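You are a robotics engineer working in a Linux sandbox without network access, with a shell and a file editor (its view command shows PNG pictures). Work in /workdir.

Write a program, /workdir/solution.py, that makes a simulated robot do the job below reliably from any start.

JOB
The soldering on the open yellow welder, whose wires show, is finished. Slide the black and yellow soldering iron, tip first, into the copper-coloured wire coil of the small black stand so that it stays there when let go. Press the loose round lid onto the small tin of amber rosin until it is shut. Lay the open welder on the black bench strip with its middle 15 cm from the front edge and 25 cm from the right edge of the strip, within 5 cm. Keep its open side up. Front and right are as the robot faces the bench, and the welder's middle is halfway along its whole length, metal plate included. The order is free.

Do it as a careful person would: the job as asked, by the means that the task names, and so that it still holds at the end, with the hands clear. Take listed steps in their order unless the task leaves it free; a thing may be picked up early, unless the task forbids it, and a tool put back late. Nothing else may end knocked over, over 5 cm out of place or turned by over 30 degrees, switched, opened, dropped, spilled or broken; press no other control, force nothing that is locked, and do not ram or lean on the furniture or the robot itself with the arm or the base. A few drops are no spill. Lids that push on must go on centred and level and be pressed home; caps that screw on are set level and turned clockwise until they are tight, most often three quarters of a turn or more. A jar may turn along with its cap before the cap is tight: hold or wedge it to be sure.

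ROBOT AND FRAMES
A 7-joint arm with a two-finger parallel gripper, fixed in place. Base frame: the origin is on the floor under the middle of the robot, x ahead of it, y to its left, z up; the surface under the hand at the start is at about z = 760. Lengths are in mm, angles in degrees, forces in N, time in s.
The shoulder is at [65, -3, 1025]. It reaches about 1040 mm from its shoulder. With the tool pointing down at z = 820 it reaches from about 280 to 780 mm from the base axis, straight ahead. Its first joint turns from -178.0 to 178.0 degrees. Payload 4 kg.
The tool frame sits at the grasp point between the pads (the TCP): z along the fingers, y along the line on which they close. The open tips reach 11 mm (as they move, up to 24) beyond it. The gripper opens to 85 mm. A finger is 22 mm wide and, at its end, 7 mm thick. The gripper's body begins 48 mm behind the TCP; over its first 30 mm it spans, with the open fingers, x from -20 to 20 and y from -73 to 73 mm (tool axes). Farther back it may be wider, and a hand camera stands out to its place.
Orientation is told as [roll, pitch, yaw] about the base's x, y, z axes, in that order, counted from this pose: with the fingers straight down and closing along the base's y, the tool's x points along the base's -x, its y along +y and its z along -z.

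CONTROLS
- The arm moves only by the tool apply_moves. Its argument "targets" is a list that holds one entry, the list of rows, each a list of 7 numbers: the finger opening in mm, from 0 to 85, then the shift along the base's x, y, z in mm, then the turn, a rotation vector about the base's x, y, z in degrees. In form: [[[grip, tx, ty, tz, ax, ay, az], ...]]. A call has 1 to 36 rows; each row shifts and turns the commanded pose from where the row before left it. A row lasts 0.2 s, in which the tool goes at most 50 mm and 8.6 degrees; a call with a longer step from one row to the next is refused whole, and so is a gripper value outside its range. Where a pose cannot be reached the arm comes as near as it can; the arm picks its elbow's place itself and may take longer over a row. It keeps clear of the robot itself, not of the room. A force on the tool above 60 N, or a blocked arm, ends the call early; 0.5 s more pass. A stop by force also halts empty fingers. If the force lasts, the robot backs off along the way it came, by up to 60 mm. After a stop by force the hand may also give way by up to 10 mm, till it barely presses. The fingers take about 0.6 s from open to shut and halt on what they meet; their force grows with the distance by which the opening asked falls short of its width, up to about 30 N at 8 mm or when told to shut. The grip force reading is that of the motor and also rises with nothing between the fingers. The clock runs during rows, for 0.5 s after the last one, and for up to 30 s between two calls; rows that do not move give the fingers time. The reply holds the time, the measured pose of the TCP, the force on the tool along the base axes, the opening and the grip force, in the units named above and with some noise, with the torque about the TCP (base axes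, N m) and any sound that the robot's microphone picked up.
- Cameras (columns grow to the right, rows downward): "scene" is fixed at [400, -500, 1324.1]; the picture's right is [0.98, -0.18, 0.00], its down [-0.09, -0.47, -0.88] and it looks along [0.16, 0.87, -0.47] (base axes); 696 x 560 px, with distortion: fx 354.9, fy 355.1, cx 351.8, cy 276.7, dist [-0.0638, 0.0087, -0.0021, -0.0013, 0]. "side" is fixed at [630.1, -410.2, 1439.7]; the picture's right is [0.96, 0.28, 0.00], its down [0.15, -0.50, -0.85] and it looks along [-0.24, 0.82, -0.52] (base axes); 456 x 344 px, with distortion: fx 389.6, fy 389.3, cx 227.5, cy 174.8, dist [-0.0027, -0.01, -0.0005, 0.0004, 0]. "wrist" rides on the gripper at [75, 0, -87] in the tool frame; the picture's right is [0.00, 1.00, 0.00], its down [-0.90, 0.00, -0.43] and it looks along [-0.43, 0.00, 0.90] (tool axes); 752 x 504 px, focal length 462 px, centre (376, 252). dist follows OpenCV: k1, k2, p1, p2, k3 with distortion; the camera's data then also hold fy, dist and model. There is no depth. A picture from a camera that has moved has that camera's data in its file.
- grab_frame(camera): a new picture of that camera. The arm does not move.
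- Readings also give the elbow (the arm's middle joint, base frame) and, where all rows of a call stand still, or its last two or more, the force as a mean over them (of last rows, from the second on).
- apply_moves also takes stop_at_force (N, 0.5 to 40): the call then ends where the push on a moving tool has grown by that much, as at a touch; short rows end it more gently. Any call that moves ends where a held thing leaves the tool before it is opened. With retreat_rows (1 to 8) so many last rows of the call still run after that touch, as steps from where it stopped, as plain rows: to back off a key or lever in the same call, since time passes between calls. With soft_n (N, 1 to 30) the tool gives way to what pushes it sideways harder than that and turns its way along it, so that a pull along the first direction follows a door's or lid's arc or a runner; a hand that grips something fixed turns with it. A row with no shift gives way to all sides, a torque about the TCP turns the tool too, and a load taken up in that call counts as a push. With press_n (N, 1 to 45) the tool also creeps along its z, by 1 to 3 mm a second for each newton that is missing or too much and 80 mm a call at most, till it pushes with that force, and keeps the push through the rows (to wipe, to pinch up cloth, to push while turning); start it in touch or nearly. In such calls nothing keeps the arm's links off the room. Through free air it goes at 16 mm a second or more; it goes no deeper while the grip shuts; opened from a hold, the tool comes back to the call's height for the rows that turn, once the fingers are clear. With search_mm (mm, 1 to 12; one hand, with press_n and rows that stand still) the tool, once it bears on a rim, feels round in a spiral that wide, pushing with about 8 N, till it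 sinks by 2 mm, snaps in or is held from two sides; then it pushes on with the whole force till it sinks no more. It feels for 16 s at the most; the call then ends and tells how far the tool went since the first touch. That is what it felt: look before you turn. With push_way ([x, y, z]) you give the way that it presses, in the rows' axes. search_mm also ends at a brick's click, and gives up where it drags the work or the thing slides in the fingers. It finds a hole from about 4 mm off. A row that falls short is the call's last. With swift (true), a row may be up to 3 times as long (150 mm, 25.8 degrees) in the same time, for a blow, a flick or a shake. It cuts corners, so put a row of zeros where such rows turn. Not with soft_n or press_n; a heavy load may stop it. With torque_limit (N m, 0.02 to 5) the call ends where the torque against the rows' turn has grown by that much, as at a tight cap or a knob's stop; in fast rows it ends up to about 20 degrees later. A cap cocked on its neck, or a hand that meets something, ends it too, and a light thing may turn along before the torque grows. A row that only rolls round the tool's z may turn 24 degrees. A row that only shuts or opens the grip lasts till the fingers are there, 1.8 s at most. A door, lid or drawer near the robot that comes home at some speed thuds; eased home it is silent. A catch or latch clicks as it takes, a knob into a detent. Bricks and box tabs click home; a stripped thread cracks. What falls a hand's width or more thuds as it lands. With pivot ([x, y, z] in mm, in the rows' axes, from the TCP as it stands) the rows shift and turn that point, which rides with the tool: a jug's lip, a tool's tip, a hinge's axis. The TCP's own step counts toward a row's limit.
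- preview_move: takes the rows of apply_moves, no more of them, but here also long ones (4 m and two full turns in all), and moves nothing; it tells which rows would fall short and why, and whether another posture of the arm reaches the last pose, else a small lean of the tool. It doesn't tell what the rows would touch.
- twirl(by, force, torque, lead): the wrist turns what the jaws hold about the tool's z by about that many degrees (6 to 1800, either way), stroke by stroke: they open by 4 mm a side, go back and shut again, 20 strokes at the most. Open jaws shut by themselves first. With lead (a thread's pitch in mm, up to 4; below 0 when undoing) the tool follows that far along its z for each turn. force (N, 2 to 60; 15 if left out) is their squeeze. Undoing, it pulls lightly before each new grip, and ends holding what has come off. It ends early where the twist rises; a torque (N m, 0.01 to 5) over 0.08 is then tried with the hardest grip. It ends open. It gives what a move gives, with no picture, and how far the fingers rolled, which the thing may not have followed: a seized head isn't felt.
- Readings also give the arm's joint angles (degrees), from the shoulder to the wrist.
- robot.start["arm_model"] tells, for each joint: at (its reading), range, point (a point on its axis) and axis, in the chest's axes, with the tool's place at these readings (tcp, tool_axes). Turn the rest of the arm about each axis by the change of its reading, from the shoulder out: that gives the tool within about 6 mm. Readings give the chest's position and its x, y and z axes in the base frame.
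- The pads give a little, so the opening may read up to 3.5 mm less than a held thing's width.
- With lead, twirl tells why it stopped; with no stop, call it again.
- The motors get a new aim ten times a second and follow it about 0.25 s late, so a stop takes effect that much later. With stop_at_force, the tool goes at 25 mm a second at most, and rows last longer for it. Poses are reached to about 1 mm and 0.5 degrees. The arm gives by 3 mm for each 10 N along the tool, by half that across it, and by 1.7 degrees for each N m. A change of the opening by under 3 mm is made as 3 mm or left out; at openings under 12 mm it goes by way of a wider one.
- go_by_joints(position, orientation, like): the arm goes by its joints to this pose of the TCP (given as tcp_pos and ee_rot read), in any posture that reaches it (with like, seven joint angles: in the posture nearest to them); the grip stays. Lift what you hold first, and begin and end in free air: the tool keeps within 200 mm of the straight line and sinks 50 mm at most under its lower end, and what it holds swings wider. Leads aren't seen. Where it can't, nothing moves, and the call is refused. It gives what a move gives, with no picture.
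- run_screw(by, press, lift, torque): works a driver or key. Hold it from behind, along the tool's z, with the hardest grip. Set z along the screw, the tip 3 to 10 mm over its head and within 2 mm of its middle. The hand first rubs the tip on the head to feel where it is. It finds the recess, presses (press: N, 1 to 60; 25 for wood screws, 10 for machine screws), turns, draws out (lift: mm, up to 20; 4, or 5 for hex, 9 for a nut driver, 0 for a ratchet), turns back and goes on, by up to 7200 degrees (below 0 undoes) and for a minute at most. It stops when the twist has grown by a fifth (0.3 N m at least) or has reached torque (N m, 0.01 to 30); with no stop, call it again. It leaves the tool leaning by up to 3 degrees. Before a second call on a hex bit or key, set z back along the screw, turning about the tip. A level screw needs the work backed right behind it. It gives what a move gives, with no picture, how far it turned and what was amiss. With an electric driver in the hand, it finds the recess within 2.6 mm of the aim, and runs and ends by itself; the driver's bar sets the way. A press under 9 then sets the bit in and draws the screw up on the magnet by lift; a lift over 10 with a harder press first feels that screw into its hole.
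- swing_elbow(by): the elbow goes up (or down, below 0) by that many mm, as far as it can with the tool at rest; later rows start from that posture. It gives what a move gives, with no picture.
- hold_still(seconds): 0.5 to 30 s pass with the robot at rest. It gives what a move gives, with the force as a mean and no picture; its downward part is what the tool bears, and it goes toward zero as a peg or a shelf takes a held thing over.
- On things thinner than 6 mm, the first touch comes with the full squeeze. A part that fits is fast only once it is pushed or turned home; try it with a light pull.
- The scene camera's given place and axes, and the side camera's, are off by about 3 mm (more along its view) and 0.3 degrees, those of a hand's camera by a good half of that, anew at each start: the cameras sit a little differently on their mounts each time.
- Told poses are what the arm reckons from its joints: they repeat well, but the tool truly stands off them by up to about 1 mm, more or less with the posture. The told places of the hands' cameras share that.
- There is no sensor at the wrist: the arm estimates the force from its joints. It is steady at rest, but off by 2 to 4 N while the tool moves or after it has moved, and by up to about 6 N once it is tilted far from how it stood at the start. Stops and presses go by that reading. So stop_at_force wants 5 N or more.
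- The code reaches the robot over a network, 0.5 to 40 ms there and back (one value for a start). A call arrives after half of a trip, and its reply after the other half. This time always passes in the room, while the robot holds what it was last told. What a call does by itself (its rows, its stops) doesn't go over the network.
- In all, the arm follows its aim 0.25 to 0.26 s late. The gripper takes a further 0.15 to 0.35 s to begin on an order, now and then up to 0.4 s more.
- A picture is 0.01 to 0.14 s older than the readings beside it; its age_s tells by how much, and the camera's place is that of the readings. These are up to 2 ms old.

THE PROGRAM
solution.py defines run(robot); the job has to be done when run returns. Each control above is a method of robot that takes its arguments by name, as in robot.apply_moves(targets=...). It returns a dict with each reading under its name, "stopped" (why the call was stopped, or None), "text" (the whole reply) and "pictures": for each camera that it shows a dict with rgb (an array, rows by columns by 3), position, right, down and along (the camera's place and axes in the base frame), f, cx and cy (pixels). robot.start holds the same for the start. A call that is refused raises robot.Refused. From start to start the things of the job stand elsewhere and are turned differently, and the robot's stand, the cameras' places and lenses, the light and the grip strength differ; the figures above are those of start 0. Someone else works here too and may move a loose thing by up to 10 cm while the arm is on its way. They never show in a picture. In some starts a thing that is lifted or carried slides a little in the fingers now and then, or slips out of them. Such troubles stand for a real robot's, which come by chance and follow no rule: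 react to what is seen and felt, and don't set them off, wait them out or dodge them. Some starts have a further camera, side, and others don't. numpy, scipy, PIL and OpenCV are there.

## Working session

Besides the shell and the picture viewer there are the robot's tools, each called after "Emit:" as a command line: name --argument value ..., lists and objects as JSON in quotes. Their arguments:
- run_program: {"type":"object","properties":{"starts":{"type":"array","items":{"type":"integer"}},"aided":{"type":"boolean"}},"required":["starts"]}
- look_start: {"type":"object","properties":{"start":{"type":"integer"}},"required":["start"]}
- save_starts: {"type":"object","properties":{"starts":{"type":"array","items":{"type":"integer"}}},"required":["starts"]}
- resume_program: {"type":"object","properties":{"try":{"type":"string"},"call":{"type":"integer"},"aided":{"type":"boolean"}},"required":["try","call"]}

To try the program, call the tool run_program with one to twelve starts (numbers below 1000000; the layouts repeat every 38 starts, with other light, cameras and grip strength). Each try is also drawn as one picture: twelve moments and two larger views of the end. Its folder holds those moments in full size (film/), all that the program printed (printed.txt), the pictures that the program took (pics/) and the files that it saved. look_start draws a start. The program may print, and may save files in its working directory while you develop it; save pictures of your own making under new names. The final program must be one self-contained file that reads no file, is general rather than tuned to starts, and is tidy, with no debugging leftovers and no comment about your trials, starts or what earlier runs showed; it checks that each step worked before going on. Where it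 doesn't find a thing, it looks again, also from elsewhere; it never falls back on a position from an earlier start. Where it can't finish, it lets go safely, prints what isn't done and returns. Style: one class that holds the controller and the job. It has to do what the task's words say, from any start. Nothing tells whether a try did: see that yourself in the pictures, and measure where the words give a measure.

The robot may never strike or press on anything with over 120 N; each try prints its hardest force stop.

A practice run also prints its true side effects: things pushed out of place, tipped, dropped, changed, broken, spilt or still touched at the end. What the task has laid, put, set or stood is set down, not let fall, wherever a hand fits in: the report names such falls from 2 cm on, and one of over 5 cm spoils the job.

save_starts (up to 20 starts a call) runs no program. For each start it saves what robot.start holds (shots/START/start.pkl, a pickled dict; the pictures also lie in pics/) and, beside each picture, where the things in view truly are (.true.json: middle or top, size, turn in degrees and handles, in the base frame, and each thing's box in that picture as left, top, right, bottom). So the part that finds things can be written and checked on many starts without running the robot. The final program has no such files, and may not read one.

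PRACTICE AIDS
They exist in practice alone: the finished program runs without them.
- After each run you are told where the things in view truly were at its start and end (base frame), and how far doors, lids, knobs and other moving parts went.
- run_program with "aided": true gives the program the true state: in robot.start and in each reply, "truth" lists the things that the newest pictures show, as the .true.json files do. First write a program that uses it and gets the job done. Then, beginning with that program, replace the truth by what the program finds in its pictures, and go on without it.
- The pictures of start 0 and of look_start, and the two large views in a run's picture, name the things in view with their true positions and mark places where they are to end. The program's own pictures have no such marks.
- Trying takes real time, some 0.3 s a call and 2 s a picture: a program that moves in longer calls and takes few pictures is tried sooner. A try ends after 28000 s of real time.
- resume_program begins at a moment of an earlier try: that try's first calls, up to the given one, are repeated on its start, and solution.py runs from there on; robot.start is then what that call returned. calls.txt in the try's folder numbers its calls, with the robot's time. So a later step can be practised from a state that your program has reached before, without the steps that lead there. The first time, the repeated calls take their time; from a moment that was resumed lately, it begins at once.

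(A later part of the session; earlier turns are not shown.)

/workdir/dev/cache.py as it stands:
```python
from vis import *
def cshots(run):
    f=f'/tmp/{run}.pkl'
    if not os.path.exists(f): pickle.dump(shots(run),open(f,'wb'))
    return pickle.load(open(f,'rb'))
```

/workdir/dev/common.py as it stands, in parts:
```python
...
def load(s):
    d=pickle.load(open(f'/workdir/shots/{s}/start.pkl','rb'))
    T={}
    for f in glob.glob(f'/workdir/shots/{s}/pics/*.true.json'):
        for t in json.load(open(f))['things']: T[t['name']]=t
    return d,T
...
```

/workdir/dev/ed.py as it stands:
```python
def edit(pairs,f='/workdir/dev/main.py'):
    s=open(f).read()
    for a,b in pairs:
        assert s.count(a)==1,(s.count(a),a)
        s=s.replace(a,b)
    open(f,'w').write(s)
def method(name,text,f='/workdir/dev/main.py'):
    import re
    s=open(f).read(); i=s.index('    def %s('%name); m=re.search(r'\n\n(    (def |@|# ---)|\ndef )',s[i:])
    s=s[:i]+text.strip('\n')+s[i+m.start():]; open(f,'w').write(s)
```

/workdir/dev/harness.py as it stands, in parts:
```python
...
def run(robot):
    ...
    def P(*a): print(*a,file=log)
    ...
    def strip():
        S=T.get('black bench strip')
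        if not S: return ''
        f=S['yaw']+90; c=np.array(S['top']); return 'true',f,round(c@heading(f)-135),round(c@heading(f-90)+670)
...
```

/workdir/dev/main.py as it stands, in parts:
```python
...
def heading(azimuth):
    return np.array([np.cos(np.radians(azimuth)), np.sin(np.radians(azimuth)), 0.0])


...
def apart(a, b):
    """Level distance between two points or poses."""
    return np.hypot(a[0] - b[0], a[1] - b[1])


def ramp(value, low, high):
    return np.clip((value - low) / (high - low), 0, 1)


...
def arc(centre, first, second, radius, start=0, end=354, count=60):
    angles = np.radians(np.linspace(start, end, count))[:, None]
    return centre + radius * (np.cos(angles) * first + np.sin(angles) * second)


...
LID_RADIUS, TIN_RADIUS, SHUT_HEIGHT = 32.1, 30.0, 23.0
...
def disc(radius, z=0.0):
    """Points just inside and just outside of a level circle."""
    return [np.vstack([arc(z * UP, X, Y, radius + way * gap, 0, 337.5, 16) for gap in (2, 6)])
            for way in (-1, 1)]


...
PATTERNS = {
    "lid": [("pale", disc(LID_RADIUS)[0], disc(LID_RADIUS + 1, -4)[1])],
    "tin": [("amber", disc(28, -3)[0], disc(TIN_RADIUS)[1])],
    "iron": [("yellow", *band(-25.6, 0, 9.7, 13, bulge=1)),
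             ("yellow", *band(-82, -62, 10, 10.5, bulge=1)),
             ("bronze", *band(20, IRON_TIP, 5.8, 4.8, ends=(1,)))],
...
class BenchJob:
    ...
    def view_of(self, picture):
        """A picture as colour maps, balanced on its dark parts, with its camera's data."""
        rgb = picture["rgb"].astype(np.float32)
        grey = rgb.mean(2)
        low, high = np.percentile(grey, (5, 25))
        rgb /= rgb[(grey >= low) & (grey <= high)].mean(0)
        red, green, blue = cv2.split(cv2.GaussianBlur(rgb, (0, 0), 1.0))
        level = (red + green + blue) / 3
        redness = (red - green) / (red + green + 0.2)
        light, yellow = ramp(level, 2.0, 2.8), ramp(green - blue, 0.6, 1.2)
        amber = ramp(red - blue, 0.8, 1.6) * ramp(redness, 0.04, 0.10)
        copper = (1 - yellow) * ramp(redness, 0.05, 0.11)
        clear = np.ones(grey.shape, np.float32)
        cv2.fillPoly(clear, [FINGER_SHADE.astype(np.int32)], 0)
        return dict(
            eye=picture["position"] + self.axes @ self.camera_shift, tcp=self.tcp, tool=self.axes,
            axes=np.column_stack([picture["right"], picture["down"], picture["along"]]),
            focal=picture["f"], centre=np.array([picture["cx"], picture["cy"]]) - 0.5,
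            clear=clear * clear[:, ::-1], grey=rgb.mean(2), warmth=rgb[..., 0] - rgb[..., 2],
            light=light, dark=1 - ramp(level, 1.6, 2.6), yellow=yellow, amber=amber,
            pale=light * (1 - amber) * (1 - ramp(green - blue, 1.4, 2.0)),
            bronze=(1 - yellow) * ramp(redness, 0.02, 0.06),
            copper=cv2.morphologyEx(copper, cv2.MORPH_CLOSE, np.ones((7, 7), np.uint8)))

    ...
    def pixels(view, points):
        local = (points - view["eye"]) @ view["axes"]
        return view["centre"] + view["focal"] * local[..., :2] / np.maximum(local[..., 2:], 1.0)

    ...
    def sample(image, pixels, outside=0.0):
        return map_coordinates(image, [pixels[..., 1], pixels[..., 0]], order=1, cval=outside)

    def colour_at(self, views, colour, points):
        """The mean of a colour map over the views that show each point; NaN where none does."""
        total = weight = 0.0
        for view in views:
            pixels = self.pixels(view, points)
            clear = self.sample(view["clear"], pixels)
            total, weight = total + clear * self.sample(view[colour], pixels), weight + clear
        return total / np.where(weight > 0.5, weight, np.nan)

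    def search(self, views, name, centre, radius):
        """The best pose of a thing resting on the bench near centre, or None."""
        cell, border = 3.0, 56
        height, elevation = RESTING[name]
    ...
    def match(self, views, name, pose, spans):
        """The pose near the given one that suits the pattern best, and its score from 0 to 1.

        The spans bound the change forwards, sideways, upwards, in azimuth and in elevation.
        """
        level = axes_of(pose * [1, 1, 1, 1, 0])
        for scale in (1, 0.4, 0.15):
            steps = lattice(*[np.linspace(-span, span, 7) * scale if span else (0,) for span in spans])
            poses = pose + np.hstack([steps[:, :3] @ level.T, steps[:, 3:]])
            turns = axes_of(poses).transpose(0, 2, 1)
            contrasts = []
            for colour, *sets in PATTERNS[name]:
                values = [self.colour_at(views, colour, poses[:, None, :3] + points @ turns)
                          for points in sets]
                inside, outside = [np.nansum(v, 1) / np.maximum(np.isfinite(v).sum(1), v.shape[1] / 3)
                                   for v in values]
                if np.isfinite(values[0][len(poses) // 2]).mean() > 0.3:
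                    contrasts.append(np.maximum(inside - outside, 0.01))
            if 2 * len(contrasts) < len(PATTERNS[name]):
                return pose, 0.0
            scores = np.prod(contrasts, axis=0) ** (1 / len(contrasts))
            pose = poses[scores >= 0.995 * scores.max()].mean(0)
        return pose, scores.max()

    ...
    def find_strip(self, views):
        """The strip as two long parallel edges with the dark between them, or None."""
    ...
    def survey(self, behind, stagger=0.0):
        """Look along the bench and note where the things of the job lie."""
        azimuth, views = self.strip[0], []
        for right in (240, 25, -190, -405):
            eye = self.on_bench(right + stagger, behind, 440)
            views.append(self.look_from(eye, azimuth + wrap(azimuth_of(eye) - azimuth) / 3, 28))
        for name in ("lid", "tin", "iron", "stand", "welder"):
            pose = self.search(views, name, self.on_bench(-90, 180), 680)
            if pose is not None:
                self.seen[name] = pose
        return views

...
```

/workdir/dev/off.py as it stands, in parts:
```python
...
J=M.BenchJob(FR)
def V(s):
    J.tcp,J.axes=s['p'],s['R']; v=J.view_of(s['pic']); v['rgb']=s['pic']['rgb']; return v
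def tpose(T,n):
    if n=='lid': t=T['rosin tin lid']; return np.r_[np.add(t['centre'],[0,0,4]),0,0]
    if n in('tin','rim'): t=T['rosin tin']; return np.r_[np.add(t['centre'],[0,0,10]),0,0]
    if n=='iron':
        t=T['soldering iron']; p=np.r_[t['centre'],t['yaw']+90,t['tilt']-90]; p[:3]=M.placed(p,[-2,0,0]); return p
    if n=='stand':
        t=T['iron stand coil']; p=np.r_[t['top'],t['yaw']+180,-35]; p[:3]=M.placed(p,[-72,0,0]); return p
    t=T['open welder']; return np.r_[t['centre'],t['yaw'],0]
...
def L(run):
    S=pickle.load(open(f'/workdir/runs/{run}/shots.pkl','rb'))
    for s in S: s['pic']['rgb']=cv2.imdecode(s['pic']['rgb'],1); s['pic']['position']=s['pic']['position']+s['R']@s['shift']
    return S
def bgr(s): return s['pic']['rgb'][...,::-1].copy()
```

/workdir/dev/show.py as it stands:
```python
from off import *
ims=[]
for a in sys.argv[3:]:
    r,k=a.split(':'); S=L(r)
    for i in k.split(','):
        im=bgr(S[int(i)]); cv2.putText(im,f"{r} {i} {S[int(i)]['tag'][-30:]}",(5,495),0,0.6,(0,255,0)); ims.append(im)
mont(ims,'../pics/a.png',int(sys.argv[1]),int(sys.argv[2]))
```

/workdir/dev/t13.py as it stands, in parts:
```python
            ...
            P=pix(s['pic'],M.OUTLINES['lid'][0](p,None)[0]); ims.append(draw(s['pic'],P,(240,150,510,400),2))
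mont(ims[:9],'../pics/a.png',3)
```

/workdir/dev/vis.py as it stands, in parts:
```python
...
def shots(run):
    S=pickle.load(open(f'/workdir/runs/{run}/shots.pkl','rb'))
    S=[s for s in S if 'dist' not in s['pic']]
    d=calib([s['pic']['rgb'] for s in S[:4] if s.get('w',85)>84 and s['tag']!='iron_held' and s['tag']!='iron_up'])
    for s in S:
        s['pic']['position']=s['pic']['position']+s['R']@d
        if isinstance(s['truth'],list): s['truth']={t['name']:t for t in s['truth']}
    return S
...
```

View /workdir/pics/a.png

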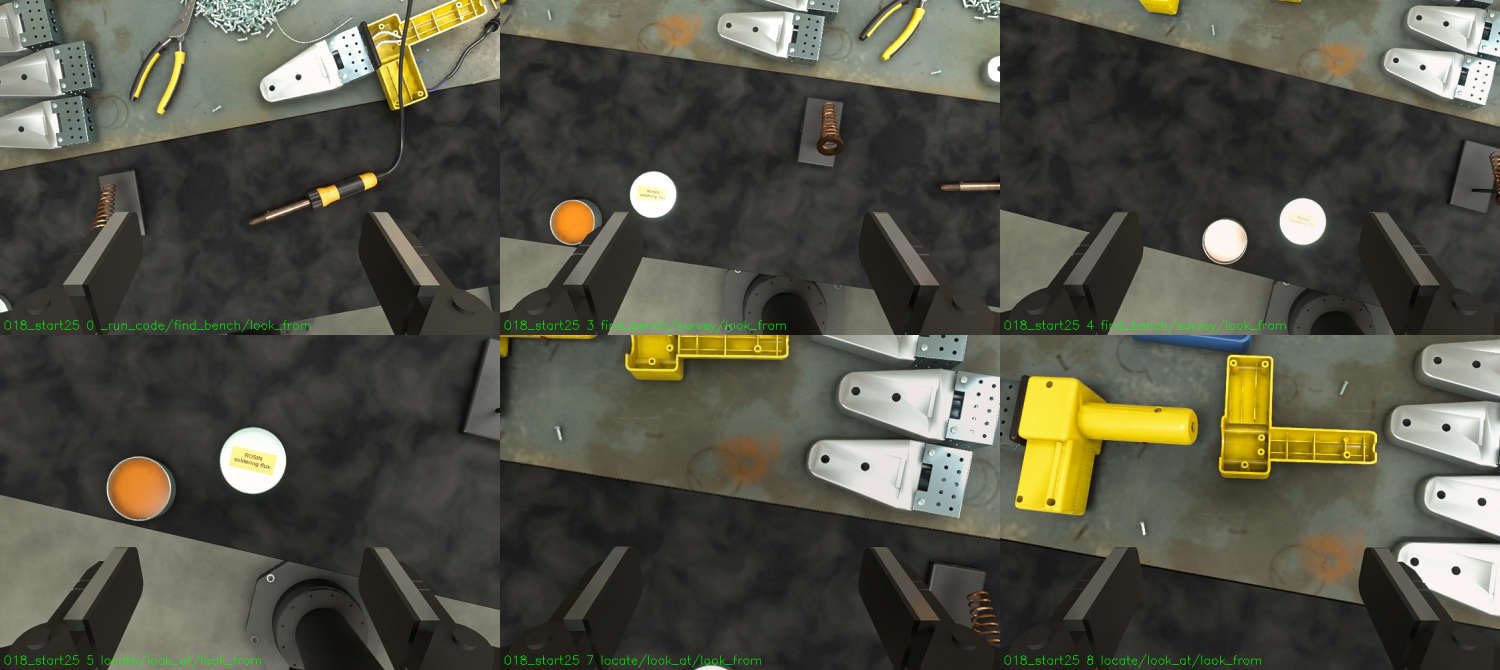

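```bash
cd /workdir/dev; for f in ../runs/00[5-9]_*/log.txt ../runs/01[58]_*/log.txt; do grep -B1 "match tin" $f | grep -v "^--" | paste - - | sed -e 's/  */ /g' | awk -v r=$(basename $(dirname $f)) '{for(i=1;i<=NF;i++) if($i=="err") s=$(i-1); if(s<0.9) print r, $0}' ; done | grep -v start25 | sed -e 's/match lid.*match tin/survey/' | cut -c1-150; python show.py 3 500 018_start19:5,7,8,9,10,13
```

```text
007_start1  survey [234.1 473.9 780. 4.7 0. ] 0.56 err [-0.9 3.9 0. ]
007_start1  pic 9 put_lid_on/sight_tin/view_from	 match tin [232.1 470. 780. 2.3 0. ] 0.55 err [-2.9 0. 0. ]
008_start15  survey [153.5 674.1 780. -3.9 0. ] 0.81 err [1.5 4.1 0. ]
008_start15  pic 7 locate/look_at/look_from	 match tin [154.6 671.8 780. -1.9 0. ] 0.60 err [2.6 1.8 0. ]
008_start15  pic 9 put_lid_on/sight_tin/view_from	 match tin [148.2 681.4 780. -2.2 0. ] 0.53 err [-3.8 11.4 0. ]
008_start15  pic 11 put_lid_on/sight_tin/view_from	 match tin [149.5 670.2 780. -6.4 0. ] 0.49 err [-3.5 -0.8 0. ]
008_start27  pic 9 put_lid_on/sight_tin/view_from	 match tin [573.7 471. 780. -4.3 0. ] 0.54 err [ 2.7 14. 0. ]
008_start27  pic 20 put_lid_on/sight_tin/view_from	 match tin [569.2 471.4 780. 0.5 0. ] 0.52 err [-0.8 11.4 0. ]
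008_start27  pic 30 put_lid_on/sight_tin/view_from	 match tin [564.3 464.3 780. -6. 0. ] 0.50 err [-3.7 0.3 0. ]
008_start3  pic 9 put_lid_on/sight_tin/view_from	 match tin [452.7 496.9 780. 5.4 0. ] 0.50 err [ 1.7 12.9 0. ]
008_start3  pic 11 put_lid_on/sight_tin/view_from	 match tin [453.7 481. 780. -3.8 0. ] 0.60 err [ 1.7 -3. 0. ]
008_start8  pic 7 locate/look_at/look_from	 match tin [187.4 682.5 780. 2.3 0. ] 0.76 err [1.4 2.5 0. ]
008_start8  pic 9 put_lid_on/sight_tin/view_from	 match tin [184.1 681.4 780. 1.3 0. ] 0.47 err [-1.9 1.4 0. ]
009_start0  survey [123.6 516.3 780. 4.1 0. ] 0.72 err [-1.4 3.3 0. ]
009_start2  survey [716.9 50.3 780. 1.5 0. ] 0.51 err [ 446.9 -290.7 0. ]
009_start2  pic 7 locate/look_at/look_from	 match tin [789.5 -6.8 780. 0.2 0. ] 0.38 err [ 519.5 -347.8 0. ]
009_start2  pic 8 locate/look_at/look_from	 match tin [761.3 -24.4 780. -2.2 0. ] 0.37 err [ 491.3 -365.4 0. ]
009_start2  pic 9 locate/look_at/look_from	 match tin [828. 16.8 780. -1. 0. ] 0.38 err [ 558. -324.2 0. ]
009_start2  pic 18 put_lid_on/sight_tin/view_from	 match tin [270.2 339.5 780. -5.5 0. ] 0.87 err [ 0.2 -1.5 0. ]
009_start7  survey [685.9 13.7 780. -0.3 0. ] 0.57 err [ 479.9 -293.3 0. ]
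009_start7  pic 7 locate/look_at/look_from	 match tin [757.3 -44.5 780. 0.2 0. ] 0.44 err [ 551.3 -351.5 0. ]
009_start7  pic 8 locate/look_at/look_from	 match tin [779.2 -99.7 780. 0.5 0. ] 0.35 err [ 573.2 -406.7 0. ]
009_start7  pic 9 locate/look_at/look_from	 match tin [825.9 -72.4 780. 0.9 0. ] 0.33 err [ 619.9 -379.4 0. ]
009_start7  survey [207.9 306.3 780. 5.8 0. ] 0.65 err [ 1.9 -0.7 0. ]
009_start7  pic 14 locate/look_at/look_from	 match tin [208.3 303.7 780. 5.5 0. ] 0.54 err [ 2.3 -3.3 0. ]
015_start0  survey [123.1 515.1 780. 4.5 0. ] 0.63 err [-1.9 2.1 0. ]
015_start13  survey [839.4 106.8 780. -6.2 0. ] 0.63 err [ 542.4 -475.2 0. ]
015_start16  survey [245.1 370.7 780. -2. 0. ] 0.52 err [-1.9 0.7 0. ]
018_start19  pic 11 put_lid_on/sight_tin/view_from	 match tin [289.8 569.6 780. -3.4 0. ] 0.76 err [0.8 2.6 0. ]
018_start19  pic 22 put_lid_on/sight_tin/view_from	 match tin [291. 569.1 780. -2.4 0. ] 0.81 err [2. 2.1 0. ]
018_start19  pic 32 put_lid_on/sight_tin/view_from	 match tin [291.2 564.8 780. 5.9 0. ] 0.76 err [ 2.2 -2.2 0. ]
018_start22  survey [120.3 389.4 780. 4.5 0. ] 0.52 err [-2.7 -0.6 0. ]
018_start23  survey [151. 476.3 780. 0.6 0. ] 0.51 err [2. 1.3 0. ]
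018_start26  survey [750.3 90.5 780. -1. 0. ] 0.46 err [ 509.3 -350.5 0. ]
018_start26  pic 8 locate/look_at/look_from	 match tin [821.7 29.7 780. -2.8 0. ] 0.40 err [ 580.7 -411.3 0. ]
018_start26  pic 9 locate/look_at/look_from	 match tin [795.3 13.1 780. -1.7 0. ] 0.39 err [ 554.3 -427.9 0. ]
018_start26  pic 10 locate/look_at/look_from	 match tin [860.8 57.8 780. 0.6 0. ] 0.38 err [ 619.8 -383.2 0. ]
018_start26  pic 19 put_lid_on/sight_tin/view_from	 match tin [241.8 439.3 780. 4.3 0. ] 0.83 err [ 0.8 -1.7 0. ]
018_start28  survey [109.1 474.8 780. 0.3 0. ] 0.73 err [1.1 2.8 0. ]
018_start28  pic 11 put_lid_on/sight_tin/view_from	 match tin [110.6 471. 780. -0.3 0. ] 0.85 err [ 2.6 -1. 0. ]
```

View /workdir/pics/a.png

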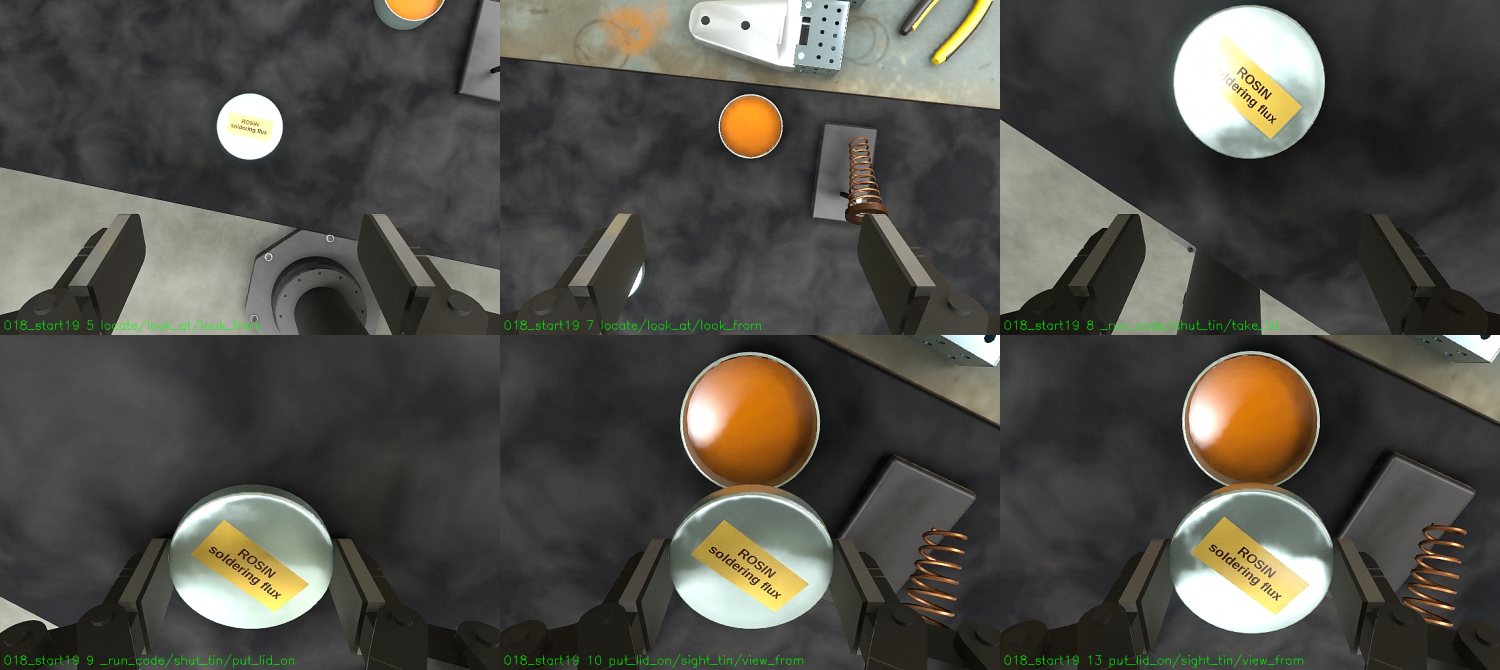

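```bash
cd /workdir/dev; cat > t20.py <<'EOF'
from off import *
rs=sorted(r for r in os.listdir('../runs') if r[:3] in('008','009','015','018') and os.path.exists(f'../runs/{r}/shots.pkl'))
data={}
rows=[]
for r in rs:
    S=L(r)
    T0=None
    for s in S:
        if 'rosin tin' in s['truth'] and 'rosin tin lid' in s['truth']: T0=s['truth']; break
    sv=[s for s in S[:9] if 'survey' in s['tag']][:4]
    cl=[s for s in S[:22] if 'look_at' in s['tag'] and s['truth'].get('rosin tin lid',{}).get('centre',[0,0,0])[2]<770]
    data[r]=(sv,cl)
    crops=[]
    for s in sv[1:]+cl[:3]:
        v=V(s); T=s['truth'] if 'rosin tin' in s['truth'] else T0
        p=tpose(T,'tin'); u=J.pixels(v,p[:3]); k=462/np.linalg.norm(p[:3]-v['eye'])*42
        A=np.array([[k/28,0,u[0]-k],[0,k/28,u[1]-k]])
        crops.append(cv2.warpAffine(bgr(s),A,(56,56),flags=cv2.WARP_INVERSE_MAP|cv2.INTER_LINEAR))
    while len(crops)<6: crops.append(np.zeros((56,56,3),np.uint8))
    im=np.hstack(crops+[np.full((56,8,3),255,np.uint8)]); cv2.putText(im,r.replace('_start',':'),(1,10),0,0.35,(0,255,0)); rows.append(im)
pickle.dump(data,open('tin_data.pkl','wb'))
while len(rows)%4: rows.append(rows[0]*0)
cv2.imwrite('../pics/a.png',np.vstack([np.hstack(rows[i:i+4]) for i in range(0,len(rows),4)]))
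EOF
python t20.py
```

```text
(no output)
```

View /workdir/pics/a.png

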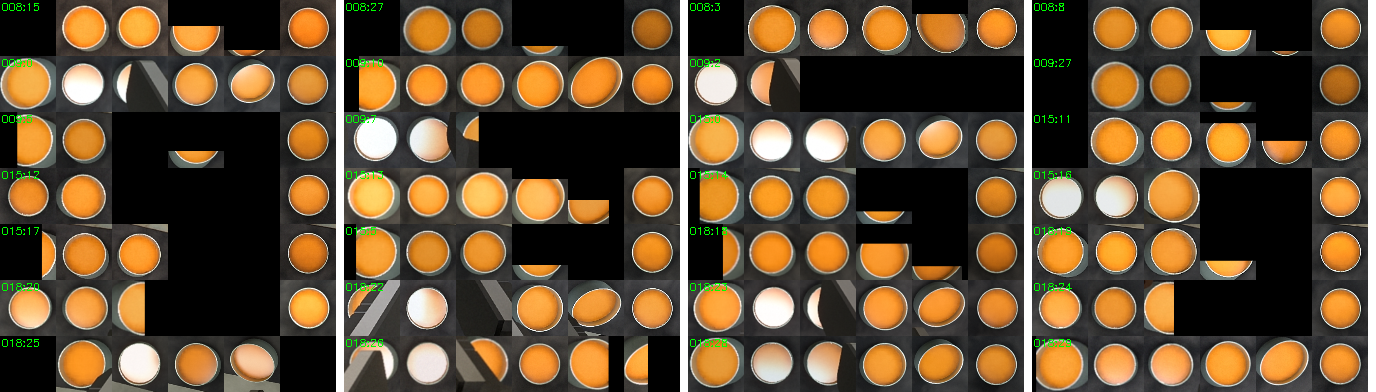

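```bash
cd /workdir/dev; grep -h "!! moved" ../runs/00[5-9]*/log.txt ../runs/01[58]*/log.txt | python -c "
import sys,re,numpy as np
for l in sys.stdin:
    a=re.findall(r'\[(.*?)\]',l); p,q=[np.array(eval(x)) for x in a[:2]]
    if np.linalg.norm((p-q)[:2])>25 and abs(p[2]-q[2])<2 and q[2]<830: print(l.strip())
" | head -20
cat > p31.py <<'EOF'
from ed import *
edit([
('''        clear = np.ones(grey.shape, np.float32)
''','''        relief = cv2.morphologyEx(np.log(level + 0.3), cv2.MORPH_GRADIENT, np.ones((5, 5), np.uint8))
        glare = ramp(picture["rgb"].min(2).astype(np.float32), 130, 200)
        clear = np.ones(grey.shape, np.float32)
'''),
('''            clear=clear * clear[:, ::-1], grey=rgb.mean(2), warmth=rgb[..., 0] - rgb[..., 2],
''','''            trust=clear * clear[:, ::-1] * (1 - 0.9 * glare), edge=ramp(relief, 0.2, 0.45),
            grey=rgb.mean(2), warmth=rgb[..., 0] - rgb[..., 2],
'''),
('''            clear = self.sample(view["clear"], pixels)
            total, weight = total + clear * self.sample(view[colour], pixels), weight + clear
        return total / np.where(weight > 0.5, weight, np.nan)''','''            trust = self.sample(view["trust"], pixels)
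            total, weight = total + trust * self.sample(view[colour], pixels), weight + trust
        return total / np.where(weight > 0.09, weight, np.nan)'''),
('''    "tin": [("amber", disc(28, -3)[0], disc(TIN_RADIUS)[1])],
''','''    "tin": [("amber", disc(28, -3)[0], disc(TIN_RADIUS)[1]),
            ("edge", arc(0, X, Y, TIN_RADIUS - 1, 0, 345, 24), disc(20, -3)[0])],
'''),
])
EOF
PYTHONPATH=. python p31.py
cat > t21.py <<'EOF'
from off import *
from multiprocessing import Pool
data=pickle.load(open('tin_data.pkl','rb'))
def blot(v,p,r=40):
    u=J.pixels(v,M.arc(p[:3],M.X,M.Y,r)); t=v['trust'].copy(); cv2.fillPoly(t,[np.clip(u,-3000,3000).astype(np.int32)],0); return dict(v,trust=t)
def f(r):
    sv,cl=data[r]; T=[s['truth'] for s in sv+cl if 'rosin tin' in s['truth'] and 'rosin tin lid' in s['truth']][0]
    vs=[V(s) for s in sv]; out=r.replace('_start',':').ljust(7)
    c=np.array(T['black bench strip']['top']); c=c+100*M.heading(T['black bench strip']['yaw'])
    for n in ('tin','lid'):
        tp=tpose(T,n); p=J.search(vs,n,c,680); s=J.last_score
        q=J.search([blot(v,tp) for v in vs],n,c,680); out+=' | %s %s %.2f false %.2f'%(n,'--' if p is None else '%2.0f'%M.apart(p,tp),s,J.last_score)
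        if q is not None and M.apart(q,tpose(T,'lid' if n=='tin' else 'tin'))<15: out+='*'
        fs=[]; ts=[]
        for s in cl:
            v=V(s); J.search([blot(v,tp)],n,v['eye'],200); fs.append(J.last_score)
            if M.apart(v['eye'],tp)<100: J.search([v],n,tp,100); ts.append(J.last_score)
        out+=' close %.2f false %.2f'%(min(ts,default=9),max(fs))
    for n in('iron','stand','welder'):
        p=J.search(vs,n,tpose(T,n),100); out+=' %.2f'%J.last_score
    return out+' '+str(np.array(J.find_strip(vs)))+' %.0f'%J.last_score
with Pool(8) as P:
    for o in P.map(f,list(data)): print(o)
EOF
nproc; time python t21.py
```

```text
!! moved iron stand [297.0, 509.0, 804.0] -45.0 -> [306.0, 482.0, 804.0] 30.0 0
!! moved iron stand [260.0, 545.0, 804.0] -45.0 -> [274.0, 507.0, 804.0] 42.0 0
!! moved iron stand [297.0, 439.0, 804.0] -45.0 -> [314.0, 416.0, 804.0] 20.0 0
!! moved iron stand [297.0, 509.0, 804.0] -45.0 -> [314.0, 480.0, 804.0] 29.0 0
!! moved iron stand [297.0, 509.0, 804.0] -45.0 -> [296.0, 477.0, 804.0] 36.0 0
!! moved iron stand [333.0, 474.0, 804.0] -45.0 -> [340.0, 436.0, 804.0] 46.0 0
!! moved iron stand [297.0, 509.0, 804.0] -45.0 -> [305.0, 480.0, 804.0] 31.0 0
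2
008:15  | tin  3 0.93 false 0.34 close 0.00 false 0.27 | lid  2 0.98 false 0.28 close 0.99 false 0.39 0.77 0.84 0.70 [ 45.  364.5 652.5] 298
008:27  | tin  3 0.94 false 0.49 close 0.04 false 0.28 | lid  3 0.94 false 0.26 close 0.96 false 1.00 0.84 0.89 0.73 [  0.25 361.5  649.5 ] 298
008:3   | tin  1 0.99 false 0.49 close 0.99 false 0.09 | lid  3 0.93 false 0.28 close 1.00 false 0.50 0.87 0.92 0.79 [  0.  307.5 598.5] 302
008:8   | tin  2 0.96 false 0.24 close 0.12 false 0.25 | lid  3 0.95 false 0.44 close 0.95 false 0.52 0.86 0.92 0.78 [ 45.  409.5 700.5] 332
009:0   | tin  3 0.92 false 0.46 close 0.99 false 0.07 | lid  3 0.95 false 0.30 close 0.99 false 0.33 0.85 0.89 0.66 [ 45.  361.5 652.5] 287
009:10  | tin  3 0.95 false 0.43 close 1.00 false 0.22 | lid  3 0.96 false 0.33 close 1.00 false 0.39 0.79 0.84 0.72 [ 45.  409.5 700.5] 330
009:2   | tin  2 0.72 false 0.48 close 1.00 false 0.29 | lid  2 0.91 false 0.61* close 0.98 false 0.41 0.83 0.90 0.73 [ 45.25 361.5  652.5 ] 292
009:27  | tin  2 0.95 false 0.47 close 0.04 false 0.26 | lid  3 0.94 false 0.33 close 0.96 false 0.39 0.86 0.90 0.75 [  0.25 361.5  649.5 ] 294
009:5   | tin  1 0.97 false 0.27 close 1.00 false 0.26 | lid  1 1.00 false 0.24 close 0.99 false 0.36 0.83 0.92 0.63 [ 45.  358.5 652.5] 267
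009:7   | tin  7 0.68 false 0.48 close 0.71 false 0.32 | lid  4 0.97 false 0.57* close 0.96 false 0.72 0.91 0.95 0.77 [ 45.  310.5 601.5] 300
015:0   | tin  3 0.92 false 0.29 close 1.00 false 0.10 | lid  3 0.95 false 0.29 close 1.00 false 0.33 0.85 0.82 0.59 [ 45.  361.5 652.5] 286
015:11  | tin  2 0.98 false 0.43 close 1.00 false 0.21 | lid  3 0.97 false 0.38 close 1.00 false 0.50 0.84 0.87 0.74 [ 45.  358.5 649.5] 293
015:12  | tin  0 0.91 false 0.26 close 1.00 false 0.22 | lid  0 0.97 false 0.42 close 1.00 false 0.61 0.83 0.92 0.67 [ 45.  310.5 598.5] 303
015:13  | tin  2 0.85 false 0.23 close 1.00 false 0.25 | lid  1 0.96 false 0.37 close 1.00 false 0.38 0.71 0.92 0.37 [ 45.  409.5 700.5] 316
015:14  | tin  2 0.94 false 0.28 close 1.00 false 0.26 | lid  3 0.97 false 0.36 close 1.00 false 0.42 0.84 0.83 0.69 [ 45.  358.5 649.5] 298
015:16  | tin  0 0.86 false 0.26 close 1.00 false 0.12 | lid  2 0.97 false 0.30 close 1.00 false 0.36 0.86 0.87 0.68 [ 45.  358.5 649.5] 293
015:17  | tin  3 0.95 false 0.22 close 0.04 false 0.25 | lid  3 0.99 false 0.43 close 1.00 false 0.38 0.84 0.92 0.75 [ 45.  358.5 646.5] 298
015:5   | tin  1 0.96 false 0.25 close 1.00 false 0.26 | lid  1 0.95 false 0.33 close 1.00 false 0.36 0.83 0.86 0.59 [ 45.  358.5 652.5] 302
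018:18  | tin  2 0.93 false 0.42 close 1.00 false 0.23 | lid  5 0.91 false 0.34 close 0.99 false 0.44 0.76 0.85 0.67 [ 45.  310.5 598.5] 296
018:19  | tin  1 0.96 false 0.55 close 1.00 false 0.26 | lid  1 0.96 false 0.42 close 1.00 false 0.42 0.86 0.95 0.80 [ 45.  358.5 652.5] 285
018:20  | tin  2 0.92 false 0.26 close 0.99 false 0.26 | lid  3 0.92 false 0.30 close 1.00 false 0.36 0.82 0.83 0.62 [ 45.  361.5 652.5] 298
018:22  | tin  2 0.70 false 0.31 close 1.00 false 0.07 | lid  2 0.98 false 0.76* close 1.00 false 0.50 0.85 0.89 0.66 [ 44.75 307.5  598.5 ] 308
018:23  | tin  2 0.84 false 0.30 close 1.00 false 0.14 | lid  2 0.97 false 0.54* close 0.99 false 0.33 0.87 0.89 0.66 [ 44.75 361.5  649.5 ] 287
018:24  | tin  1 0.93 false 0.29 close 1.00 false 0.42 | lid  2 0.97 false 0.32 close 0.99 false 1.00 0.87 0.89 0.66 [ 44.75 310.5  598.5 ] 302
018:25  | tin  3 0.74 false 0.25 close 9.00 false 0.41 | lid  4 0.94 false 0.52* close 0.97 false 0.68 0.86 0.94 0.76 [  0.  307.5 601.5] 290
018:26  | tin -- 0.28 false 0.28 close 0.95 false 0.35 | lid  3 0.91 false 0.86* close 0.99 false 0.58 0.83 0.87 0.56 [ 45.  412.5 700.5] 310
018:28  | tin  3 0.93 false 0.25 close 1.00 false 0.12 | lid  1 0.92 false 0.33 close 0.99 false 0.33 0.85 0.86 0.62 [ 45.  310.5 604.5] 302
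018:29  | tin  2 0.92 false 0.39 close 1.00 false 0.21 | lid  2 0.92 false 0.33 close 1.00 false 0.35 0.82 0.84 0.74 [ 45.  358.5 649.5] 291
real	0m28.299s
user	0m52.639s
sys	0m2.885s
```

```bash
cd /workdir/dev; ls ../runs | tr '\n' ' ' | cut -c1-700; echo; grep -l -i "moved" ../runs/00[1-9]*/printed.txt; grep -h "match welder" ../runs/015_start13/log.txt | head -2
cat > p32.py <<'EOF'
from ed import *
edit([
('''            trust=clear * clear[:, ::-1] * (1 - 0.9 * glare), edge=ramp(relief, 0.2, 0.45),
''','''            clear=clear * clear[:, ::-1], glare=glare, edge=ramp(relief, 0.2, 0.45),
'''),
('''    "lid": [("pale", disc(LID_RADIUS)[0], disc(LID_RADIUS + 1, -4)[1])],
''','''    "lid": [("pale", disc(LID_RADIUS)[0], disc(LID_RADIUS + 1, -4)[1]),
            ("edge", arc(0, X, Y, LID_RADIUS + 1, 0, 345, 24), disc(LID_RADIUS + 8, -8)[1])],
'''),
])
method('colour_at','''
    def colour_at(self, views, colour, points):
        """The mean of a colour map over the views that show each point; NaN where none does."""
        total = weight = 0.0
        for view in views:
            pixels = self.pixels(view, points)
            trust = self.sample(view["clear"], pixels)
            if colour in ("amber", "pale"):     # glare makes the rosin look like the lid
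                trust *= 1 - 0.9 * self.sample(view["glare"], pixels)
            total, weight = total + trust * self.sample(view[colour], pixels), weight + trust
        return total / np.where(weight > 0.05, weight, np.nan)
''')
EOF
PYTHONPATH=. python p32.py
sed -i "s/        if q is not None and M.apart(q,tpose(T,'lid' if n=='tin' else 'tin'))<15: out+='\*'/        if q is not None: out+='*' if M.apart(q,tpose(T,'lid' if n=='tin' else 'tin'))<15 else '@%d'%((q[:3]-c)@M.heading(T['black bench strip']['yaw']+90)+145)/; s/M.apart(v\['eye'\],tp)<100/M.apart(v['eye'],tp)<50/; s/+' '+str(np.array(J.find_strip(vs)))+' %.0f'%J.last_score//" t21.py; python t21.py
```

```text
003_start0 004_start0 005_start1 005_start3 005_start4 005_start6 005_start8 005_start9 006_start1 006_start21 006_start3 006_start8 007_start1 008_start15 008_start27 008_start3 008_start8 009_start0 009_start10 009_start2 009_start27 009_start5 009_start7 010_start0 010_start5 011_start0 012_start0 012_start10 012_start2 012_start27 012_start7 013_start0 014_start5 015_start0 015_start11 015_start12 015_start13 015_start14 015_start16 015_start17 015_start5 016_start0 016_start14 016_start17 016_start5 017_start0 017_start14 017_start17 017_start5 018_start18 018_start19 018_start20 018_start22 018_start23 018_start24 018_start25 018_start26 018_start28 018_start29 

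../runs/005_start1/printed.txt
../runs/005_start3/printed.txt
../runs/005_start4/printed.txt
../runs/005_start6/printed.txt
../runs/005_start8/printed.txt
../runs/009_start5/printed.txt
      match welder [706.5 312.2 786.  330.4   0. ] 0.35 err [-10.5 -17.8   0.    4.4   0. ]
      match welder [714.7 329.8 786.  325.9   0. ] 0.70 err [-2.3 -0.2  0.  -0.1  0. ]multiprocessing.pool.RemoteTraceback: 
"""
Traceback (most recent call last):
  File "/workdir/dev/t21.py", line 12, in f
    q=J.search([blot(v,tp) for v in vs],n,c,680); out+=' | %s %s %.2f false %.2f'%(n,'--' if p is None else '%2.0f'%M.apart(p,tp),s,J.last_score)
                ~~~~^^^^^^
  File "/workdir/dev/t21.py", line 5, in blot
    u=J.pixels(v,M.arc(p[:3],M.X,M.Y,r)); t=v['trust'].copy(); cv2.fillPoly(t,[np.clip(u,-3000,3000).astype(np.int32)],0); return dict(v,trust=t)
                                            ~^^^^^^^^^
KeyError: 'trust'
"""

The above exception was the direct cause of the following exception:

Traceback (most recent call last):
  File "/workdir/dev/t21.py", line 23, in <module>
    for o in P.map(f,list(data)): print(o)
             ~~~~~^^^^^^^^^^^^^^
KeyError: 'trust'
```

```bash
cd /workdir/dev; sed -i "s/v\['trust'\]/v['clear']/; s/dict(v,trust=t)/dict(v,clear=t)/" t21.py; python t21.py; grep -i "moved" ../runs/005*/printed.txt | cut -c9-130 | head -20; python show.py 2 600 015_start13:1,2
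```

```text
008:15  | tin  2 0.95 false 0.34 close 1.00 false 0.27 | lid  2 0.99 false 0.48* close 1.00 false 0.71 0.71 0.84 0.66
008:27  | tin  2 0.93 false 0.49@179 close 1.00 false 0.28 | lid  3 0.97 false 0.50* close 1.00 false 1.00 0.84 0.89 0.69
008:3   | tin  1 0.99 false 0.49@178 close 1.00 false 0.09 | lid  2 0.96 false 0.42* close 1.00 false 0.69 0.83 0.92 0.76
008:8   | tin  2 0.97 false 0.26 close 0.12 false 0.25 | lid  3 0.97 false 0.36 close 1.00 false 0.69 0.83 0.92 0.74
009:0   | tin  3 0.94 false 0.46@178 close 1.00 false 0.07 | lid  3 0.96 false 0.47* close 1.00 false 0.70 0.84 0.89 0.61
009:10  | tin  3 0.96 false 0.43@175 close 1.00 false 0.22 | lid  3 0.98 false 0.42* close 1.00 false 0.70 0.73 0.84 0.68
009:2   | tin  2 0.74 false 0.48@181 close 1.00 false 0.29 | lid  1 0.95 false 0.69* close 1.00 false 0.69 0.79 0.90 0.70
009:27  | tin  2 0.95 false 0.47@175 close 1.00 false 0.26 | lid  3 0.97 false 0.50* close 1.00 false 0.93 0.84 0.90 0.71
009:5   | tin  1 0.97 false 0.27 close 1.00 false 0.26 | lid  1 1.00 false 0.57* close 1.00 false 0.75 0.79 0.92 0.62
009:7   | tin  4 0.67 false 0.48@180 close 9.00 false 0.32 | lid  4 0.98 false 0.67* close 1.00 false 0.85 0.88 0.95 0.76
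015:0   | tin  3 0.92 false 0.29 close 1.00 false 0.10 | lid  3 0.97 false 0.45* close 1.00 false 0.69 0.83 0.82 0.56
015:11  | tin  2 0.98 false 0.43@177 close 1.00 false 0.21 | lid  3 0.99 false 0.42 close 1.00 false 0.69 0.80 0.87 0.70
015:12  | tin  0 0.93 false 0.27 close 1.00 false 0.22 | lid  0 0.98 false 0.39 close 1.00 false 0.69 0.81 0.92 0.64
015:13  | tin  2 0.86 false 0.23 close 1.00 false 0.25 | lid  0 0.98 false 0.35 close 1.00 false 0.71 0.65 0.91 0.35
015:14  | tin  2 0.95 false 0.28 close 1.00 false 0.26 | lid  3 0.98 false 0.26 close 1.00 false 0.76 0.82 0.83 0.68
015:16  | tin  0 0.87 false 0.26 close 1.00 false 0.12 | lid  2 0.98 false 0.45* close 1.00 false 0.68 0.83 0.87 0.64
015:17  | tin  3 0.96 false 0.24 close 1.00 false 0.25 | lid  3 0.99 false 0.43* close 1.00 false 0.68 0.81 0.92 0.73
015:5   | tin  1 0.97 false 0.25 close 1.00 false 0.26 | lid  1 0.97 false 0.38 close 1.00 false 0.75 0.79 0.86 0.55
018:18  | tin  2 0.93 false 0.42 close 1.00 false 0.23 | lid  5 0.94 false 0.42 close 1.00 false 0.71 0.74 0.85 0.66
018:19  | tin  1 0.97 false 0.55@351 close 1.00 false 0.26 | lid  0 0.98 false 0.23 close 1.00 false 0.63 0.82 0.95 0.77
018:20  | tin  2 0.94 false 0.26 close 0.99 false 0.26 | lid  3 0.96 false 0.27 close 1.00 false 0.70 0.78 0.83 0.56
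018:22  | tin  2 0.70 false 0.31 close 1.00 false 0.07 | lid  2 0.99 false 0.87* close 1.00 false 0.66 0.82 0.88 0.61
018:23  | tin  2 0.84 false 0.30 close 1.00 false 0.14 | lid  2 0.99 false 0.67* close 1.00 false 0.70 0.83 0.89 0.64
018:24  | tin  1 0.95 false 0.29 close 1.00 false 0.42 | lid  2 0.98 false 0.35 close 1.00 false 1.00 0.85 0.88 0.64
018:25  | tin  3 0.75 false 0.26 close 9.00 false 0.41 | lid  3 0.96 false 0.62* close 1.00 false 0.62 0.84 0.94 0.75
018:26  | tin -- 0.28 false 0.28 close 0.95 false 0.35 | lid  2 0.95 false 0.89* close 9.00 false 0.70 0.79 0.87 0.53
018:28  | tin  3 0.94 false 0.25 close 1.00 false 0.12 | lid  1 0.96 false 0.48* close 1.00 false 0.69 0.83 0.85 0.59
018:29  | tin  2 0.94 false 0.39 close 1.00 false 0.21 | lid  3 0.96 false 0.34 close 1.00 false 0.70 0.78 0.84 0.70
005_start1/printed.txt:!! MOVED iron stand [332.0, 545.0, 804.0] -45.0 -> [338.0, 551.0, 804.0] -45.0 0 tcp [234.9 448.6 9
005_start1/printed.txt:!! MOVED iron stand [338.0, 551.0, 804.0] -45.0 -> [350.0, 565.0, 804.0] -46.0 0 tcp [258.9 471.9 8
005_start1/printed.txt:!! MOVED iron stand [350.0, 565.0, 804.0] -46.0 -> [349.0, 570.0, 804.0] -48.0 0 tcp [280.6 493.4 8
005_start1/printed.txt:!! MOVED rosin tin [235.0, 470.0, 770.0] 150.0 -> [239.0, 469.0, 770.0] 150.0 0 tcp [280.6 493.4 87
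005_start3/printed.txt:!! MOVED soldering iron [480.0, -111.0, 773.0] 19.0 -> [433.0, -93.0, 773.0] -20.0 92 tcp [ 488.4 -
005_start4/printed.txt:!! MOVED rosin tin [586.0, 436.0, 770.0] 99.0 -> [590.0, 439.0, 770.0] 99.0 0 tcp [587.7 437.7 807.
005_start6/printed.txt:!! MOVED rosin tin [117.0, 646.0, 770.0] -90.0 -> [117.0, 651.0, 770.0] -90.0 0 tcp [117.  648.9 80
005_start6/printed.txt:!! MOVED soldering iron [386.0, 293.0, 773.0] 63.0 -> [341.0, 269.0, 773.0] 36.0 92 tcp [411.8 276.
005_start8/printed.txt:!! MOVED rosin tin [186.0, 681.0, 770.0] -143.0 -> [187.0, 684.0, 770.0] -143.0 0 tcp [187.3 682.3 
005_start8/printed.txt:!! MOVED soldering iron [551.0, 305.0, 773.0] 52.0 -> [517.0, 276.0, 773.0] 69.0 92 tcp [553.6 278.
005_start8/printed.txt:!! MOVED soldering iron [518.0, 276.0, 773.0] 69.0 -> [506.0, 259.0, 773.0] 70.0 92 tcp [553.8 278.
```

View /workdir/pics/a.png

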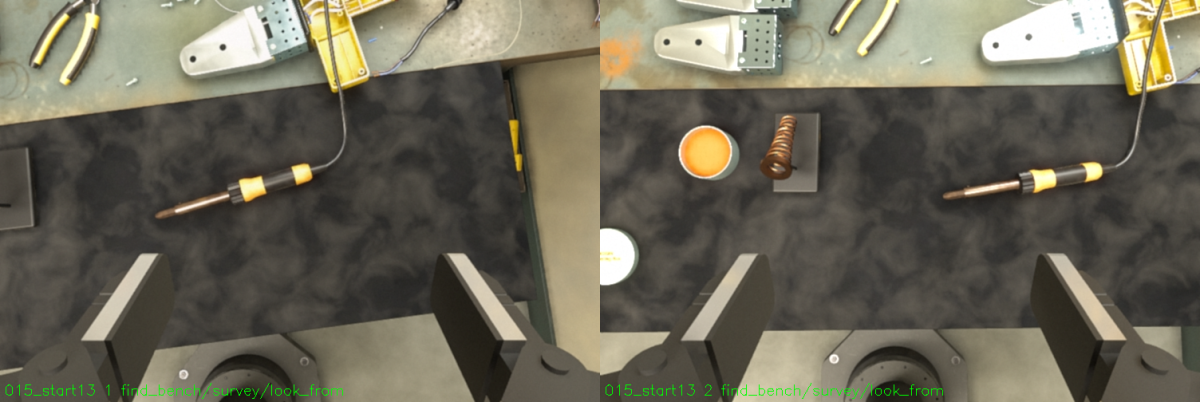

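```bash
cd /workdir/dev; grep -B4 -A2 "MOVED soldering" ../runs/005_start6/printed.txt | cut -c1-170; cat > p33.py <<'EOF'
from ed import *
edit([
('''            if 2 * len(contrasts) < len(PATTERNS[name]):''','''            if len(contrasts) < 2:'''),
('''azimuth) / 3, 28))''','''azimuth) / 3, 31))'''),
])
EOF
PYTHONPATH=. python p33.py; python t21.py | cut -c1-110
```

```text
    q [54.6, 57.1, 45.3, 61.5, -38.3, 75.2, -46.2]
84.8 go [562.3 366.5 785.1] err [-0.5 -0.6  0.1] F [-0.4 -1.   1.1] w 85.0 0.1  
86.5 grip [562.6 367.4 786.6] err [-0.2  0.3  1.6] F [0.  0.2 3.3] w 62.8 39.4 open welder rel [30.3 28.7  0.5] z 786.0 yaw -34.0 tilt 7 
88.0 go [563.  365.8 805.1] err [ 0.2 -1.3  0.1] F [-0.2  0.3 -4.3] w 62.8 39.0 open welder rel [29.5 28.5  1. ] z 804.0 yaw -34.0 tilt 7 
!! MOVED soldering iron [386.0, 293.0, 773.0] 63.0 -> [341.0, 269.0, 773.0] 36.0 92 tcp [411.8 276.9 804.8]
90.7 go [411.8 276.9 804.8] err [-0.6 -0.8 -0.2] F [ 1.2  0.3 -3. ] w 62.0 37.7 open welder rel [30.  27.2 -1.2] z 806.0 yaw -32.0 tilt 11 
92.3 go [412.9 277.1 789.3] err [ 0.5 -0.6  4.3] F [ 0.5 -0.6 -0.9] w 62.0 37.0 open welder rel [30.9 26.8  0.1] z 789.0 yaw -32.0 tilt 8 !! stopped in row 5: the force o
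008:15  | tin  2 0.95 false 0.34 close 1.00 false 0.27 | lid  2 0.99 false 0.48* close 1.00 false 0.71 0.71 0.
008:27  | tin  2 0.93 false 0.49@179 close 1.00 false 0.28 | lid  3 0.97 false 0.50* close 1.00 false 1.00 0.8
008:3   | tin  1 0.99 false 0.49@178 close 1.00 false 0.09 | lid  2 0.96 false 0.42* close 1.00 false 0.69 0.8
008:8   | tin  2 0.97 false 0.26 close 0.12 false 0.25 | lid  3 0.97 false 0.36 close 1.00 false 0.69 0.83 0.9
009:0   | tin  3 0.94 false 0.46@178 close 1.00 false 0.07 | lid  3 0.96 false 0.47* close 1.00 false 0.70 0.8
009:10  | tin  3 0.96 false 0.43@175 close 1.00 false 0.22 | lid  3 0.98 false 0.42* close 1.00 false 0.70 0.7
009:2   | tin  2 0.74 false 0.48@181 close 1.00 false 0.29 | lid  1 0.95 false 0.69* close 1.00 false 0.69 0.7
009:27  | tin  2 0.95 false 0.47@175 close 1.00 false 0.26 | lid  3 0.97 false 0.50* close 1.00 false 0.93 0.8
009:5   | tin  1 0.97 false 0.27 close 1.00 false 0.26 | lid  1 1.00 false 0.57* close 1.00 false 0.75 0.79 0.
009:7   | tin  4 0.67 false 0.48@180 close 9.00 false 0.32 | lid  4 0.98 false 0.67* close 1.00 false 0.85 0.8
015:0   | tin  3 0.92 false 0.29 close 1.00 false 0.10 | lid  3 0.97 false 0.45* close 1.00 false 0.69 0.83 0.
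015:11  | tin  2 0.98 false 0.43@177 close 1.00 false 0.21 | lid  3 0.99 false 0.42 close 1.00 false 0.69 0.80
015:12  | tin  0 0.93 false 0.27 close 1.00 false 0.22 | lid  0 0.98 false 0.39 close 1.00 false 0.69 0.81 0.9
015:13  | tin  2 0.86 false 0.23 close 1.00 false 0.25 | lid  0 0.98 false 0.35 close 1.00 false 0.71 0.65 0.9
015:14  | tin  2 0.95 false 0.28 close 1.00 false 0.26 | lid  3 0.98 false 0.26 close 1.00 false 0.76 0.82 0.8
015:16  | tin  0 0.87 false 0.26 close 1.00 false 0.12 | lid  2 0.98 false 0.45* close 1.00 false 0.68 0.83 0.
015:17  | tin  3 0.96 false 0.24 close 1.00 false 0.25 | lid  3 0.99 false 0.43* close 1.00 false 0.68 0.81 0.
015:5   | tin  1 0.97 false 0.25 close 1.00 false 0.26 | lid  1 0.97 false 0.38 close 1.00 false 0.75 0.79 0.8
018:18  | tin  2 0.93 false 0.42 close 1.00 false 0.23 | lid  5 0.94 false 0.42 close 1.00 false 0.71 0.74 0.8
018:19  | tin  1 0.97 false 0.55@351 close 1.00 false 0.26 | lid  0 0.98 false 0.23 close 1.00 false 0.63 0.82
018:20  | tin  2 0.94 false 0.26 close 0.99 false 0.26 | lid  3 0.96 false 0.27 close 1.00 false 0.70 0.78 0.8
018:22  | tin  2 0.70 false 0.31 close 1.00 false 0.07 | lid  2 0.99 false 0.87* close 1.00 false 0.66 0.82 0.
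018:23  | tin  2 0.84 false 0.30 close 1.00 false 0.14 | lid  2 0.99 false 0.67* close 1.00 false 0.70 0.83 0.
018:24  | tin  1 0.95 false 0.29 close 1.00 false 0.42 | lid  2 0.98 false 0.35 close 1.00 false 1.00 0.85 0.8
018:25  | tin  3 0.75 false 0.26 close 9.00 false 0.41 | lid  3 0.96 false 0.62* close 1.00 false 0.62 0.84 0.
018:26  | tin -- 0.28 false 0.28 close 0.95 false 0.35 | lid  2 0.95 false 0.89* close 9.00 false 0.70 0.79 0.
018:28  | tin  3 0.94 false 0.25 close 1.00 false 0.12 | lid  1 0.96 false 0.48* close 1.00 false 0.69 0.83 0.
018:29  | tin  2 0.94 false 0.39 close 1.00 false 0.21 | lid  3 0.96 false 0.34 close 1.00 false 0.70 0.78 0.8
```

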